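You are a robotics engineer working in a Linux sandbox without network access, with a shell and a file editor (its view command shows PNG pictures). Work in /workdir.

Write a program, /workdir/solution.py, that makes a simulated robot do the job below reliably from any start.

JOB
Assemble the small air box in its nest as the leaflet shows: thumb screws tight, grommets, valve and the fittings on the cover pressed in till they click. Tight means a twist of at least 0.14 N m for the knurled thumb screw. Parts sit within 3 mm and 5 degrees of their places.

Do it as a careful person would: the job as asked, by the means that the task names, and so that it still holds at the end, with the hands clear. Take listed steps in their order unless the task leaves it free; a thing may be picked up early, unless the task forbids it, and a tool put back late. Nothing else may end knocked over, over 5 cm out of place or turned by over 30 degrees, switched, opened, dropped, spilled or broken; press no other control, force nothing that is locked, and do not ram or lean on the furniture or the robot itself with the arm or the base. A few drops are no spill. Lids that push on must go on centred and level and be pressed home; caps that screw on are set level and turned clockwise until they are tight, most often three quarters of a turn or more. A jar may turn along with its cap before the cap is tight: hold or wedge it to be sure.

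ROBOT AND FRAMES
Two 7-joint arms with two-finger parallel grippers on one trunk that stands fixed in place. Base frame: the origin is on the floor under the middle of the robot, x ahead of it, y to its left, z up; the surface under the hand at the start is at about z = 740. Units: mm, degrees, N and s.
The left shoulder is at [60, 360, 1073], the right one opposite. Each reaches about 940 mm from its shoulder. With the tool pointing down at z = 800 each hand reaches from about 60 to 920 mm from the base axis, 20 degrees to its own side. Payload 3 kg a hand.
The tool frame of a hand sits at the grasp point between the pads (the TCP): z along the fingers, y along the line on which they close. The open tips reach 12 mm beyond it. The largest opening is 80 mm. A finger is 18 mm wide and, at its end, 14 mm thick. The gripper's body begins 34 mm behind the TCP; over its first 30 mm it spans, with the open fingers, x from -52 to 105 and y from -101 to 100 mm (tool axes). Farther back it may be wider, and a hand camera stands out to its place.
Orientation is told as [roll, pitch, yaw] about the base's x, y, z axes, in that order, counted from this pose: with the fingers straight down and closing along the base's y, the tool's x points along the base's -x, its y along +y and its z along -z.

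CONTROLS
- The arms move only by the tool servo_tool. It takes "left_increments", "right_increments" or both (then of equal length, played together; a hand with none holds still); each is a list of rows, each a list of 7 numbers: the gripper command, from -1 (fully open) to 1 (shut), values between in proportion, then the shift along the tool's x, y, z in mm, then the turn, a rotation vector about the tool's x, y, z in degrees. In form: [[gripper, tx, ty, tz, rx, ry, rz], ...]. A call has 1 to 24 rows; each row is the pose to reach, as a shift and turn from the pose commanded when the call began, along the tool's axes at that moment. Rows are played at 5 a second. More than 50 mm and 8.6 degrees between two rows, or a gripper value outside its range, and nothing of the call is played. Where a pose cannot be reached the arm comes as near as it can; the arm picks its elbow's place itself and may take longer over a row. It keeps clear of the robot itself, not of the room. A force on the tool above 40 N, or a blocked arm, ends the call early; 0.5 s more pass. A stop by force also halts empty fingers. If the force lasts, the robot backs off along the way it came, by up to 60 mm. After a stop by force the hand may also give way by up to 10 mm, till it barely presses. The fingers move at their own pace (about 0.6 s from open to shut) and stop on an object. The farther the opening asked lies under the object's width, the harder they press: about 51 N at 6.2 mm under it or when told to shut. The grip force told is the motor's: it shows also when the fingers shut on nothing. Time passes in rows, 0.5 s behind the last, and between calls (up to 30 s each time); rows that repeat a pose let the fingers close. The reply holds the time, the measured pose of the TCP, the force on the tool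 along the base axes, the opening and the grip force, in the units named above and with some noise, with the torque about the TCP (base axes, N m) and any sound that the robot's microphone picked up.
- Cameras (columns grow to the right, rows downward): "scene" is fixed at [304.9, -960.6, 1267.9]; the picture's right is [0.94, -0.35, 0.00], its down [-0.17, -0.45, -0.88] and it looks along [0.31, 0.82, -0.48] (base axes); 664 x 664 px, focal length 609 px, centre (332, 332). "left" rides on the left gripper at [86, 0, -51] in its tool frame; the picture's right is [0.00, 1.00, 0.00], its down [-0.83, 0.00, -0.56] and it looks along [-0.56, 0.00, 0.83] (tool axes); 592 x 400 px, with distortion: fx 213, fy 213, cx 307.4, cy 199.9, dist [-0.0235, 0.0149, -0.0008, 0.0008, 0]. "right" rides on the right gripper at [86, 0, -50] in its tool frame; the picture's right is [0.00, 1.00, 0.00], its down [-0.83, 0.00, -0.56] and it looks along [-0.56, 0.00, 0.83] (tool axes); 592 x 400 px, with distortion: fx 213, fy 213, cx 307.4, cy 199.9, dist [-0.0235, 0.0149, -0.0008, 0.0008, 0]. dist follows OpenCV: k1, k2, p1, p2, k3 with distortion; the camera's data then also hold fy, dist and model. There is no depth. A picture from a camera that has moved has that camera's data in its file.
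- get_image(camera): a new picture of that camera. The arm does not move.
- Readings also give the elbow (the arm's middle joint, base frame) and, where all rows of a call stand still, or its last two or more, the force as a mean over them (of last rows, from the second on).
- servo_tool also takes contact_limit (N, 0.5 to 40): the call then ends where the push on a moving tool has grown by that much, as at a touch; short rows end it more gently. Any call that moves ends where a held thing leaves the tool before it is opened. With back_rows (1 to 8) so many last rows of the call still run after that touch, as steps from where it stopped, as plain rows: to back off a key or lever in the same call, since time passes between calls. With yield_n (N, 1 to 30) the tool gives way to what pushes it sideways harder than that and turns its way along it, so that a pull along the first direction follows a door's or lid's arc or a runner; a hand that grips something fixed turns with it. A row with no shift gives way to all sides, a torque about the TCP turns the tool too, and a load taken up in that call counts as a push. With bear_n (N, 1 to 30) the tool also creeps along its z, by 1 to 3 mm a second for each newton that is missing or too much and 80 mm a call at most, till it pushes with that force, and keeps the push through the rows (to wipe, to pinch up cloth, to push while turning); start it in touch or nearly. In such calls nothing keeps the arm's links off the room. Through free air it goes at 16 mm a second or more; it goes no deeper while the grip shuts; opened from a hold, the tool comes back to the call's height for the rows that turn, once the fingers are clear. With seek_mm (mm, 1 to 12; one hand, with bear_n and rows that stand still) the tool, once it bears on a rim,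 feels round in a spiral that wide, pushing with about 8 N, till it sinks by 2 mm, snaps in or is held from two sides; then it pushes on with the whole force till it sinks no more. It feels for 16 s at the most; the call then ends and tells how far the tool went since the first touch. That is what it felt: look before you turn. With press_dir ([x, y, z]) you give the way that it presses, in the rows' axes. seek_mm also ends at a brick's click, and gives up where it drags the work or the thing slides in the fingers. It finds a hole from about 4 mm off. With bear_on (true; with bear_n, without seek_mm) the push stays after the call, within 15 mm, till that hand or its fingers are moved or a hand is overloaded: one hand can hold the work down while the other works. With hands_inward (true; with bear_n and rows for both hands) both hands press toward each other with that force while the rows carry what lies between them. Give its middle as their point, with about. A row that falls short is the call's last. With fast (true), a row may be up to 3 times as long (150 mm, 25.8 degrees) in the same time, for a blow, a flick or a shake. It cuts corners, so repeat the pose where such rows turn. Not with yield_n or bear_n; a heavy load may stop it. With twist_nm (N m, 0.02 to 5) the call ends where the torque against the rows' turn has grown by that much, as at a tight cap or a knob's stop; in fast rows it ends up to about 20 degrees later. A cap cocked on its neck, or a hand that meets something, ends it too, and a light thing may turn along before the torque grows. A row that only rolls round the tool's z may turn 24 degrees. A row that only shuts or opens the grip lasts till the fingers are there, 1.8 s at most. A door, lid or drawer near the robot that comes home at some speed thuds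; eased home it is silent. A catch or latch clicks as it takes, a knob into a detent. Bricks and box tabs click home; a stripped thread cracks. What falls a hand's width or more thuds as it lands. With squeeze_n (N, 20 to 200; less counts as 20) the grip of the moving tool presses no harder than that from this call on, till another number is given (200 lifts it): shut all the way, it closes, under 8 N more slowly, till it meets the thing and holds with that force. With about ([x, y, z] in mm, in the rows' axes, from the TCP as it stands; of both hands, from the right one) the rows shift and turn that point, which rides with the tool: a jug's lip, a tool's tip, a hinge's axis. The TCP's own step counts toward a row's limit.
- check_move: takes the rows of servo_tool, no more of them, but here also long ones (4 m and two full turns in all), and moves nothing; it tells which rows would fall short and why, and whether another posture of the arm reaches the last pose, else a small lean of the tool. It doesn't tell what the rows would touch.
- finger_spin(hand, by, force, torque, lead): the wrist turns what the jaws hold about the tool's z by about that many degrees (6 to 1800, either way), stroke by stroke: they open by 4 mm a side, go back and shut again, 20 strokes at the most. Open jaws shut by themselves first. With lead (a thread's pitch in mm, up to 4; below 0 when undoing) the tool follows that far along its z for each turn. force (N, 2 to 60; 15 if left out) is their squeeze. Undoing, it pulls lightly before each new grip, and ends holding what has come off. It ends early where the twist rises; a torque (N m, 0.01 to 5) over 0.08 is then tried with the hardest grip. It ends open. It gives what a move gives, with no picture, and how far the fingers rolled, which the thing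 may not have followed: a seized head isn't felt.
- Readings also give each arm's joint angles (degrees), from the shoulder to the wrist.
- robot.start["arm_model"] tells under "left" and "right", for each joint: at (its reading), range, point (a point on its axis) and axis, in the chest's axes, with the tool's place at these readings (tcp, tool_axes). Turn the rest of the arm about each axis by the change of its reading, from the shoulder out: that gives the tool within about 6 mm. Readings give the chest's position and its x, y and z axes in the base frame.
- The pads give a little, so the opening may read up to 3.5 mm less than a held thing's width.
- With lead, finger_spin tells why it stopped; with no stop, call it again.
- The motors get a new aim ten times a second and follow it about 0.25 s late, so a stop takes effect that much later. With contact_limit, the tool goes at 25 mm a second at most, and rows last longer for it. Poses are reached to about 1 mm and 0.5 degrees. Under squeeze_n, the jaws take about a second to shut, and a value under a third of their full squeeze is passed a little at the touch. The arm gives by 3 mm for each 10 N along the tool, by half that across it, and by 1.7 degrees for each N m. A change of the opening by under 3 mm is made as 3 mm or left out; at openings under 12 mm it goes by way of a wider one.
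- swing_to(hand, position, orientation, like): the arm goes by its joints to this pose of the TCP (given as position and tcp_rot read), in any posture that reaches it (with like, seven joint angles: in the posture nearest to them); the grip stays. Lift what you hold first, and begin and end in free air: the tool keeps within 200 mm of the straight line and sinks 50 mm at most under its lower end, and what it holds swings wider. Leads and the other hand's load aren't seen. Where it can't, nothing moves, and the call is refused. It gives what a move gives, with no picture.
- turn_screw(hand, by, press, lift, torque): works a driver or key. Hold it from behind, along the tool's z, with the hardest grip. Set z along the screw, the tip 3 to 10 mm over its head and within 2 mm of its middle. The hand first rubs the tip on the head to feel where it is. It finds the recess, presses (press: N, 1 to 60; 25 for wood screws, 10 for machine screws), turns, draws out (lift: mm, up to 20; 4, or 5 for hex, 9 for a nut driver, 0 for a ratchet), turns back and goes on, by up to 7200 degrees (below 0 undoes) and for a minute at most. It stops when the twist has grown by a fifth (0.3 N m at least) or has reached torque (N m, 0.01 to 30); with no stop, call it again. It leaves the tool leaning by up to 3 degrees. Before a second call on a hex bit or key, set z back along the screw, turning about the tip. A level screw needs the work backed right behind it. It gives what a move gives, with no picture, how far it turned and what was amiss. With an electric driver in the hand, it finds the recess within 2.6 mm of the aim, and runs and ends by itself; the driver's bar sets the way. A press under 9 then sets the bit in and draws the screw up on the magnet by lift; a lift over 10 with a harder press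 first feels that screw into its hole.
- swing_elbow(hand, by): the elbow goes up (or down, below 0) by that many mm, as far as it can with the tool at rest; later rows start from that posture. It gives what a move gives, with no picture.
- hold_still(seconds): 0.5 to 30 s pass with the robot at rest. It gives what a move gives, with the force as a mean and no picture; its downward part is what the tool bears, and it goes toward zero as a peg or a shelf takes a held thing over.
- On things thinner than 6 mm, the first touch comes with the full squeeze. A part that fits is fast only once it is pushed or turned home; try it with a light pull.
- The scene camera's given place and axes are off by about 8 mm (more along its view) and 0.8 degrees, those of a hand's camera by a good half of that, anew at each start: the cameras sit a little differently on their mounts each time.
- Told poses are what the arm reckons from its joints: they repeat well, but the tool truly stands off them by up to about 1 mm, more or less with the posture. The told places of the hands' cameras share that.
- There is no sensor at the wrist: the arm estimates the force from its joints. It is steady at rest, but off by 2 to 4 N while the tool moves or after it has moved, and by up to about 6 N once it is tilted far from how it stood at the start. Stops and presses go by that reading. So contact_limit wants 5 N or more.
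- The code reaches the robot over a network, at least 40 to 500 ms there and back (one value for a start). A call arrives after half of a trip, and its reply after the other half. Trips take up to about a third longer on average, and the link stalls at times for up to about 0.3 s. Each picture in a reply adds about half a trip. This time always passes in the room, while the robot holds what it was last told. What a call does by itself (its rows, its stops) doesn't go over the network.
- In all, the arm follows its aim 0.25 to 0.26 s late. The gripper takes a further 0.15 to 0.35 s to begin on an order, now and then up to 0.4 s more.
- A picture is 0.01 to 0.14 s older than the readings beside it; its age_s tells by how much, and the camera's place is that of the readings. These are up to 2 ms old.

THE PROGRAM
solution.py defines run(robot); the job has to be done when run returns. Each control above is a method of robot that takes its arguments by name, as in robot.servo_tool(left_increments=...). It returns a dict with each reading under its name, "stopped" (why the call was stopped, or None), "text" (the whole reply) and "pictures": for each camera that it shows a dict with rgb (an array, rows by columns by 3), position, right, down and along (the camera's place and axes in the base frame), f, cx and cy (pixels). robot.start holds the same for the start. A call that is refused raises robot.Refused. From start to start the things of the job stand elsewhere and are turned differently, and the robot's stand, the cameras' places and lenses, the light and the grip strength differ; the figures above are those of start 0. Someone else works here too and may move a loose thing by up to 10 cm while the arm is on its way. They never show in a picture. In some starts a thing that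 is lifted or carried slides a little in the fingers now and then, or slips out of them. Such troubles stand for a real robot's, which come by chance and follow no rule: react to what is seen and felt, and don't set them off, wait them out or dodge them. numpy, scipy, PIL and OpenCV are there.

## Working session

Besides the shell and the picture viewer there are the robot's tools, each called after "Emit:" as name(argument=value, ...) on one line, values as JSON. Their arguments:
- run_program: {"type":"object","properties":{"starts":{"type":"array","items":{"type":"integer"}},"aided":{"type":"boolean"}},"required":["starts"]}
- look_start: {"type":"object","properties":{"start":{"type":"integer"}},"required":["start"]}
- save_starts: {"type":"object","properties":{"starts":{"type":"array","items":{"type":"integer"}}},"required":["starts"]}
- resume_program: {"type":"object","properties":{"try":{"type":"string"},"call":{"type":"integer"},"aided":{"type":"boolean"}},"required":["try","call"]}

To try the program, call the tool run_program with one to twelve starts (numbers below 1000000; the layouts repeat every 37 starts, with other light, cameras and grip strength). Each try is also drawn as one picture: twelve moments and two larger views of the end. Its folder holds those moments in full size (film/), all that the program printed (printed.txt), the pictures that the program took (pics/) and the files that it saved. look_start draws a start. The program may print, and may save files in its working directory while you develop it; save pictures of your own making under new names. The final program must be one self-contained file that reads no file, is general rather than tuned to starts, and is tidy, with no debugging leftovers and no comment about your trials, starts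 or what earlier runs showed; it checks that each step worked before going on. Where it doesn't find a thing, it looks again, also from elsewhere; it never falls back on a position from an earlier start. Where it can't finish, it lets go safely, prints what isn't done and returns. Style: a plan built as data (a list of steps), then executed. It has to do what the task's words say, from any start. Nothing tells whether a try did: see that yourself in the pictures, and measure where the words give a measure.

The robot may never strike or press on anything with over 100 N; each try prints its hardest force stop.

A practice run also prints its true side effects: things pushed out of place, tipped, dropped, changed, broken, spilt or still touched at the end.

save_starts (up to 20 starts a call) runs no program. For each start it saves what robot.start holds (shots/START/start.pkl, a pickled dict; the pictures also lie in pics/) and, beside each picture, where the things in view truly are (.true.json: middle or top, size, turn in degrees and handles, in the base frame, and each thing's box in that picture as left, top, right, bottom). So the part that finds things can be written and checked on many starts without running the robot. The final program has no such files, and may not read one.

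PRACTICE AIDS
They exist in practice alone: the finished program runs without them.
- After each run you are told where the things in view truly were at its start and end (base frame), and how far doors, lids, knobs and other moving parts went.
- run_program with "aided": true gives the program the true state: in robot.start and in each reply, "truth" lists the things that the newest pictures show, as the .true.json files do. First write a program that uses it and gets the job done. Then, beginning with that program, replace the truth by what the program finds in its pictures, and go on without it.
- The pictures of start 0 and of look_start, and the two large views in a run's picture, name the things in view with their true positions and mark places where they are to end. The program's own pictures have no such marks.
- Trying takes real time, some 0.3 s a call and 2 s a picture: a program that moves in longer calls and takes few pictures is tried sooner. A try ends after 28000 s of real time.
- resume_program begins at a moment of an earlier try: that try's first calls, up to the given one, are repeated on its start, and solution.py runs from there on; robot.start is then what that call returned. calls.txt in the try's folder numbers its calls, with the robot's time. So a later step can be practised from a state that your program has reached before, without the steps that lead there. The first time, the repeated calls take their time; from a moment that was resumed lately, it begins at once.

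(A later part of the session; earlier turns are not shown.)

```bash
cd /workdir && ls && wc -l src/* && cat mk.sh
```

```text
exp
log.txt
mk.sh
pics
runs
shots
solution.py
src
src_c4
src_c5
src_c6
start0
tools
v
   89 src/10_geom.py
  150 src/20_shape.py
  102 src/25_parts.py
   89 src/28_hand.py
  252 src/30_view.py
  128 src/40_arm.py
  319 src/50_find.py
  226 src/60_plan.py
  191 src/65_bench.py
  300 src/70_job.py
   46 src/80_run.py
 1892 total
#!/bin/bash
# mk.sh [STOP [RUN STEP]] builds a logging solution.py; mk.sh final builds the plain one
cd /workdir
if [ "$1" = final ]; then cat src/[1-8]*.py > solution.py; else
cat src/[1-8]*.py exp/debug.py > solution.py; echo "STOP=${1:-99}" >> solution.py
if [ -n "$2" ]; then r=$2; echo "RESUME=('$r',$3)" >> solution.py; python3 -c "import pickle;print('$r call',pickle.load(open('runs/$r/state$3.pkl','rb'))['call'])"; else echo "RESUME=None" >> solution.py; fi; fi
python3 -c "import solution" && python3 -m pyflakes solution.py 2>/dev/null | head
```

```bash
cd /workdir && cat src/10_geom* src/20_shape* src/25_parts*
```

```text
import copy
import functools
import itertools
from collections import Counter
from dataclasses import dataclass
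from types import SimpleNamespace

import cv2
import numpy as np
from scipy import ndimage, sparse
from scipy.spatial.transform import Rotation

cv2.setNumThreads(1)

# ------------------------------------------------------------------ geometry

X, Y, Z = np.eye(3)
DOWN = np.diag([-1.0, 1.0, -1.0])       # the tool's axes at roll = pitch = yaw = 0
TABLE = 740.0


def unit(v):
    return v / np.maximum(np.linalg.norm(v, axis=-1, keepdims=True), 1e-9)


def turn(axis, degrees):
    return Rotation.from_rotvec(np.multiply.outer(np.radians(degrees), axis)).as_matrix()


def rotvec(R):
    return Rotation.from_matrix(R).as_rotvec(degrees=True)


def angle(a, b):
    return np.degrees(np.arccos(np.clip(np.sum(unit(a) * unit(b), -1), -1, 1)))


def swing(a, b):
    """The least rotation that takes direction a to direction b."""
    axis = np.cross(a, b)
    if np.linalg.norm(axis) < 1e-6:
        axis = np.cross(a, X if abs(a[0]) < 0.9 else Y)
    return turn(unit(axis), angle(a, b))


def frame(p=(0, 0, 0), R=np.eye(3)):
    T = np.zeros(np.broadcast_shapes(np.shape(p)[:-1], np.shape(R)[:-2]) + (4, 4))
    T[..., :3, :3], T[..., :3, 3], T[..., 3, 3] = R, p, 1
    return T


def flat(x, y, z, yaw=0.0):
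    return frame((x, y, z), turn(Z, yaw))


def inverse(T):
    R = np.swapaxes(T[..., :3, :3], -1, -2)
    return frame(-(R @ T[..., :3, 3:])[..., 0], R)


def place(T, points):
    return np.asarray(points, float) @ T[:3, :3].T + T[:3, 3]


def shifted(T, by):
    return frame(T[..., :3, 3] + by, T[..., :3, :3])


def raised(T, by):
    return shifted(T, by * Z)


def twisted(T, R, about):
    """T turned by R about a point."""
    return frame(about + R @ (T[:3, 3] - about), R @ T[:3, :3])


def heading(T):
    return np.degrees(np.arctan2(T[1, 0], T[0, 0]))


def tilt(T):
    return angle(T[..., :3, 2], Z)


def gap(A, B):
    """Distance and angle between two frames."""
    return np.linalg.norm(A[:3, 3] - B[:3, 3]), np.linalg.norm(rotvec(A[:3, :3].T @ B[:3, :3]))


# -------------------------------------------------------------------- shapes

class Piece:
    """A convex body between two polygons. It hides and blocks if solid, and shows edges if drawn."""

    def __init__(self, low, high, at=(0, 0), T=np.eye(4), solid=True, drawn=True, hole=False, colour=None):
        self.low, self.high = place(T, low + (*at, 0)), place(T, high + (*at, 0))
        self.solid, self.drawn, self.hole, self.colour = solid and not hole, drawn, hole, colour
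        self.up = T[:3, 2]
        self.sides = unit(np.cross(np.roll(self.low, -1, 0) - self.low, self.high - self.low))
        self.normals = np.vstack([self.sides, self.up, -self.up])
        self.offsets = np.sum(self.normals * np.vstack([self.low, self.high[0], self.low[0]]), 1)

    def depth(self, points):
        return np.min(self.offsets - points @ self.normals.T, axis=1)

    def wire(self):
        """The corners, and points along the long edges."""
        edges = self.edges(30)
        return np.vstack([self.low, self.high, edges[edges[:, -1] > 20, :3]])

    def edges(self, step):
        """Rows of point, tangent, the two faces' normals and the length that each stands for."""
        up = np.broadcast_to(self.up, self.low.shape)
        sets = [(self.high, np.roll(self.high, -1, 0), up, up if self.hole else self.sides)]
        if not self.hole:
            sets += [(self.low, np.roll(self.low, -1, 0), -up, self.sides),
                     (self.low, self.high, np.roll(self.sides, 1, 0), self.sides)]
        a, b, n1, n2 = map(np.vstack, zip(*sets))
        length = np.linalg.norm(b - a, axis=1)
        count = np.maximum(1, (length / step + 0.43).astype(int))
        i = np.repeat(np.arange(len(a)), count)
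        t = np.concatenate([(np.arange(n) + 0.5) / n for n in count])[:, None]
        return np.c_[a[i] + (b - a)[i] * t, unit(b - a)[i], n1[i], n2[i], (length / count)[i]]

    def surface(self, step):
        """Rows of point and normal, spread over the faces."""
        def spread(a, b, count):
            return a + (b - a) * np.linspace(0, 1, count)[:, None, None]

        def count(a, b):
            return int(np.linalg.norm(a - b, axis=-1).max() / step) + 2

        rows = []
        for i, normal in enumerate(self.sides):
            a, b = np.array([self.low[i], self.high[i]]), np.array([self.low[i - len(self.low) + 1],
                                                                     self.high[i - len(self.low) + 1]])
            rims = spread(a, b, count(a, b))[:-1]
            rows.append((spread(rims[:, 0], rims[:, 1], count(*a)), normal))
        rims = np.vstack([wall[[0, -1]].transpose(1, 0, 2) for wall, _ in rows])
        for rim, normal in ((rims[:, 0], -self.up), (rims[:, 1], self.up)):
            rows.append((spread(rim, rim.mean(0), count(rim, rim.mean(0))), normal))
        rows = np.vstack([np.c_[p.reshape(-1, 3), np.tile(n, (p.size // 3, 1))] for p, n in rows])
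        cells = np.c_[np.round(rows[:, :3] / (0.8 * step)), np.round(rows[:, 3:] @ self.up)]
        return rows[np.sort(np.unique(cells, axis=0, return_index=True)[1])]


def rod(z0, z1, d0, d1=None, sides=24, **options):
    """A cylinder or cone, by its heights and diameters."""
    a = (np.arange(sides) + 0.5) * 2 * np.pi / sides
    ring = np.c_[np.cos(a), np.sin(a), 0 * a] / (1 + np.cos(np.pi / sides))
    return Piece(ring * d0 + z0 * Z, ring * (d1 or d0) + z1 * Z, **options)


def slab(z0, z1, lx, ly, corner=0.0, taper=0.0, **options):
    """A block, by its heights and sides; its corners may be round and its top smaller."""
    def outline(less, z):
        points = []
        for k, sign in enumerate(((1, 1), (-1, 1), (-1, -1), (1, -1))):
            for a in np.radians(90 * k + np.linspace(0, 90, 5 if corner else 1)):
                middle = np.multiply(sign, (lx / 2 - corner - less, ly / 2 - corner - less))
                points.append((middle[0] + corner * np.cos(a), middle[1] + corner * np.sin(a), z))
        return np.array(points)
    return Piece(outline(0, z0), outline(taper, z1), **options)


def bore(z, d, deep=30, **options):
    return rod(z - deep, z, d, hole=True, **options)


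def window(z, lx, ly, corner=0.0, deep=1, **options):
    return slab(z - deep, z, lx, ly, corner, hole=True, **options)


def lathe(*steps):
    """Rods stacked along z; each step is (height of its top, diameter[, top diameter])."""
    return [rod(z0, *step) for z0, step in zip([0] + [s[0] for s in steps], steps)]


ALONG_X = frame(R=turn(Y, 90))          # lays a piece's z along x; its "at" is then (-z, y)


class Shape:
    """A rigid thing: samples of its edges and its surface, and the planes that bound it."""

    def __init__(self, pieces, step=2.0):
        self.solids, self.holes = [p for p in pieces if p.solid], [p for p in pieces if p.hole]
        self.normals = np.vstack([p.normals for p in self.solids])
        self.offsets = np.concatenate([p.offsets for p in self.solids])
        self.firsts = np.cumsum([0] + [len(p.offsets) for p in self.solids[:-1]])
        drawn = [(p, p.edges(step)) for p in pieces if p.drawn]
        rows = np.vstack([e for _, e in drawn])
        holes = np.concatenate([[p.hole] * len(e) for p, e in drawn])
        keep = self.depth(rows[:, :3] + 0.2 * unit(rows[:, 6:9] + rows[:, 9:12])) < 0
        for a, b in ((6, 9), (9, 6)):       # where pieces join flush there is no edge
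            keep &= holes | (self.depth(rows[:, :3] + 0.4 * rows[:, a:a + 3] - 0.1 * rows[:, b:b + 3]) < 0) \
                | (np.sum(rows[:, 6:9] * rows[:, 9:12], 1) > 0.8)
        self.points, self.tangents, self.face1, self.face2, self.lengths = np.split(rows[keep], [3, 6, 9, 12], 1)
        self.lengths = self.lengths[:, 0]
        self.sharp = holes[keep] | (np.sum(self.face1 * self.face2, 1) < 0.8)
        faces = [(p, p.surface(max(step, 2.5))) for p in self.solids]
        rows = np.vstack([s for _, s in faces])
        outer = self.depth(rows[:, :3] + 0.3 * rows[:, 3:]) < 0
        self.skin, self.skin_normals = rows[outer, :3], rows[outer, 3:]
        self.skin_colours = np.array([p.colour or "" for p, s in faces for _ in s])[outer]
        self.middle = (self.skin.min(0) + self.skin.max(0)) / 2
        self.radius = np.linalg.norm(self.skin - self.middle, axis=1).max()

    def depth(self, points):
        """How far points lie inside the shape (below 0: outside)."""
        return np.max([p.depth(points) for p in self.solids], axis=0)

    def blocks(self, points, deeper):
        """Which points lie that deep in the shape, and not in one of its holes."""
        inside = self.depth(points) > deeper
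        for hole in self.holes:
            inside[inside] = hole.depth(points[inside]) < -deeper
        return inside

    def hides(self, points, eye, slack=0.3):
        """Which points the shape hides from the eye (both in the shape's frame)."""
        if not len(points):
            return np.zeros(0, bool)
        normals, room = self.normals.astype("f4"), (self.offsets - slack - self.normals @ eye).astype("f4")
        closing = (points - eye).astype("f4") @ normals.T
        t = room / np.where(np.abs(closing) < 1e-6, np.float32(1e-6), closing)
        enter = np.maximum.reduceat(np.where(closing <= -1e-6, t, np.float32(0)), self.firsts, axis=1)
        leave = np.minimum.reduceat(np.where(closing > -1e-6, t, np.float32(1)), self.firsts, axis=1)
        return np.any(enter < leave, axis=1)

    def outline(self, eye):
        """The edge samples that the eye sees, and which of them are on the silhouette."""
        sight = eye - self.points
        front1, front2 = np.sum(self.face1 * sight, 1) > 0, np.sum(self.face2 * sight, 1) > 0
        i = np.flatnonzero((front1 != front2) | (self.sharp & front1))
        i = i[~self.hides(self.points[i], eye)]
        return i, (front1 != front2)[i]


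# --------------------------------------------------------------------- parts
# A part's z points up once it is fitted, and its origin is the middle of its underside.

SIGNS = (1, -1)
LUGS = [(70 * a, 77.1 * b) for a in SIGNS for b in SIGNS]
EARS = [(-118, -34), (118, -34), (118, 34)]
VALVE_BOSS, BUNG_BOSS, ELBOW_BOSS, SENSOR_BOSS, TUBE = (-55.9, -22.1), (-47.3, 27.6), (-57.6, -23.3), (-12.1, -18.1), (46, 0)


def walls(z0, z1, lx, ly, thick):
    """Four unseen walls inside a rectangle."""
    return [slab(z0, z1, lx - 6, thick, at=(0, s * (ly - thick) / 2), drawn=False) for s in SIGNS] \
        + [slab(z0, z1, thick, ly - 6, at=(s * (lx - thick) / 2, 0), drawn=False) for s in SIGNS]


def housing():
    pieces = [slab(0, 7.7, 282, 150.2, 7, colour="steel"), slab(7.7, 9.5, 178, 118, drawn=False),
              slab(59, 62, 195.7, 135.7, 11.8, solid=False), window(62, 174.5, 114.5, 7),
              rod(9.5, 19.3, 19.3, at=VALVE_BOSS), bore(19.3, 10.9, at=VALVE_BOSS),
              rod(-121, -88, 34, T=ALONG_X, at=(-33, 24)), slab(7.7, 22, 10, 20, at=(-96, -5), drawn=False),
              *walls(9.5, 59, 180, 120, 3), *walls(59, 62, 195.7, 135.7, 10.6)]
    for at in LUGS:
        pieces += [rod(45, 62.2, 17.5, at=at, sides=16), bore(62.2, 4.4, at=at, sides=16),
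                   slab(7.7, 24, 30, 10, at=np.sign(at) * (62, 65.5), drawn=False)]
    for x, y in EARS:
        pieces += [rod(21, 24.8, 29.8, at=(x, y)), bore(24.8, 15.5, at=(x, y)),
                   slab(21, 24.8, 28, 25, at=(np.sign(x) * 104, y), drawn=False),
                   slab(24.8, 36, 13, 25, at=(np.sign(x) * 96.5, y), drawn=False)]
    for x, s in itertools.product((-74, -21.2, -14.8, 30, 74), SIGNS):
        pieces.append(slab(9.5, 33.3, 2.7, 7, at=(x, s * 53.8)))
    return pieces


def cover():
    pieces = [slab(0, 7, 195.6, 135.6, 11.7), slab(7, 22.7, 180, 120, 11, taper=5), rod(22.7, 57.6, 44, at=TUBE),
              bore(57.6, 41.2, at=TUBE), slab(22.7, 31.7, 18.3, 24.1, 2, at=SENSOR_BOSS),
              window(31.7, 9.4, 13.5, deep=14, at=SENSOR_BOSS)]
    for at in LUGS:
        pieces += [rod(0, 10, 17.2, at=at, sides=16), bore(10, 6.1, at=at, sides=16)]
    for at in (BUNG_BOSS, ELBOW_BOSS):
        pieces += [rod(22.7, 31.5, 19, 16, at=at, sides=16), bore(31.5, 11.6, at=at, sides=16)]
    return pieces


def grid():
    pieces = [slab(0, 8.6, 171.1, 111.1, 6.7, solid=False), window(8.6, 164.1, 104.1, 3), slab(0, 9, 164, 10.7),
              *walls(0, 8.6, 171.1, 111.1, 3.5)]
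    for s in SIGNS:
        pieces += [slab(0, 8, 2.5, 104, at=(s * 27.9, 0)), slab(0, 6, 1.8, 104, at=(s * 57.6, 0))]
        pieces += [slab(0, 6, 54, 1.8, at=(s * 55, t * 27.8)) for t in SIGNS]
    return pieces


def trays():
    """The two trays that are screwed down behind the nest, in the housing's frame."""
    pieces = [slab(0, 19.3, 289.7, 95.9, 6, at=(0, 165.3)), slab(0, 12.3, 249.8, 95.7, 6, at=(290, 165.2)),
              window(12.3, 114.3, 3.6, deep=12, at=(231.8, 137.1)), window(12.3, 9.6, 13.6, deep=12, at=(198.2, 183.1)),
              bore(12.3, 13, at=(254, 185), sides=16)]
    for y, row in ((142.3, (15, 15, 15, 8.7, 8.7, 8.7)), (188.3, (11, 6.1, 6.1, 6.1, 6.1, 12.9))):
        pieces += [bore(19.3, d, at=(48 * k - 120, y), sides=16) for k, d in enumerate(row)]
    return pieces


def leaflet():
    """The leaflet on its stand, with some of its printed lines."""
    def strip(y0, y1, z):
        return np.array([(210, y1, z), (-210, y1, z), (-210, y0, z), (210, y0, z)])

    sheet = frame((0, 0, 5.3), turn(X, 60))
    return [Piece(strip(-2.5, 200, 0), strip(149, 153, 262.5), drawn=False), window(0, 420, 297, at=(0, 148.5), T=sheet),
            window(0, 402, 87, at=(0, 51.5), T=sheet), window(0, 160.8, 87, at=(-40.2, 51.5), T=sheet)]


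def room():
    """The back wall and the two cartons at it, in the housing's frame."""
    return [slab(0, 500, 1500, 20, at=(0, 447)), slab(0, 119, 142, 180, T=flat(610.3, 321.5, 0, 93.7), colour="card"),
            slab(0, 85, 130, 200, T=flat(-601.2, 330.8, 0, 83), colour="card")]


SHAPES = {
    "housing": Shape(housing(), 3),
    "trays": Shape(trays(), 4),
    "leaflet": Shape(leaflet(), 10),
    "room": Shape(room(), 25),
    "cover": Shape(cover(), 3),
    "grid": Shape(grid(), 3),
    "filter": Shape([slab(0, 19.9, 167.2, 106.2, 4, colour="paper"), slab(19.9, 22.7, 185.8, 125.7, 7.8, solid=False),
                     window(22.7, 161.8, 103.8, 3), *walls(19.9, 22.7, 185.8, 125.7, 11.5),
                     slab(19.9, 22.7, 162, 8, drawn=False), slab(22.7, 36, 50.9, 10.5)], 3),
    "baffle": Shape([slab(0, 21.4, 2.5, 111.5), slab(13.6, 22, 11.5, 39.2)]),
    "grommet": Shape(lathe((10.1, 13), (18, 21.6)) + [bore(18, 9.1)]),
    "bush": Shape(lathe((17.1, 7.2), (25, 13.4)) + [bore(25, 5.4)]),
    "valve": Shape(lathe((8, 9.2), (18, 15.5)) + [bore(18, 8.5)]),
    "screw": Shape(lathe((16.2, 4.9), (32.6, 11), (43, 21.3))),
    "bung": Shape(lathe((8, 10.5), (10, 19), (21, 15.7))),
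    "straightener": Shape(lathe((13.5, 39.2), (26, 11.9))),
    "cap": Shape(lathe((1.5, 55.1), (12, 51.1), (26.2, 41.3))),
    "elbow": Shape(lathe((8, 10.8), (10, 18.7), (27.5, 15.7), (30.5, 15.7, 10.7))
                   + [rod(0, 25.8, 10.6, T=ALONG_X, at=(-21.9, 0))]),
    "sensor": Shape([slab(0, 11.1, 12.6, 8.6), slab(11.1, 24.1, 26, 18.1), slab(14.5, 23.1, 14.1, 14.1, at=(20, 0), colour="blue")]),
}
```

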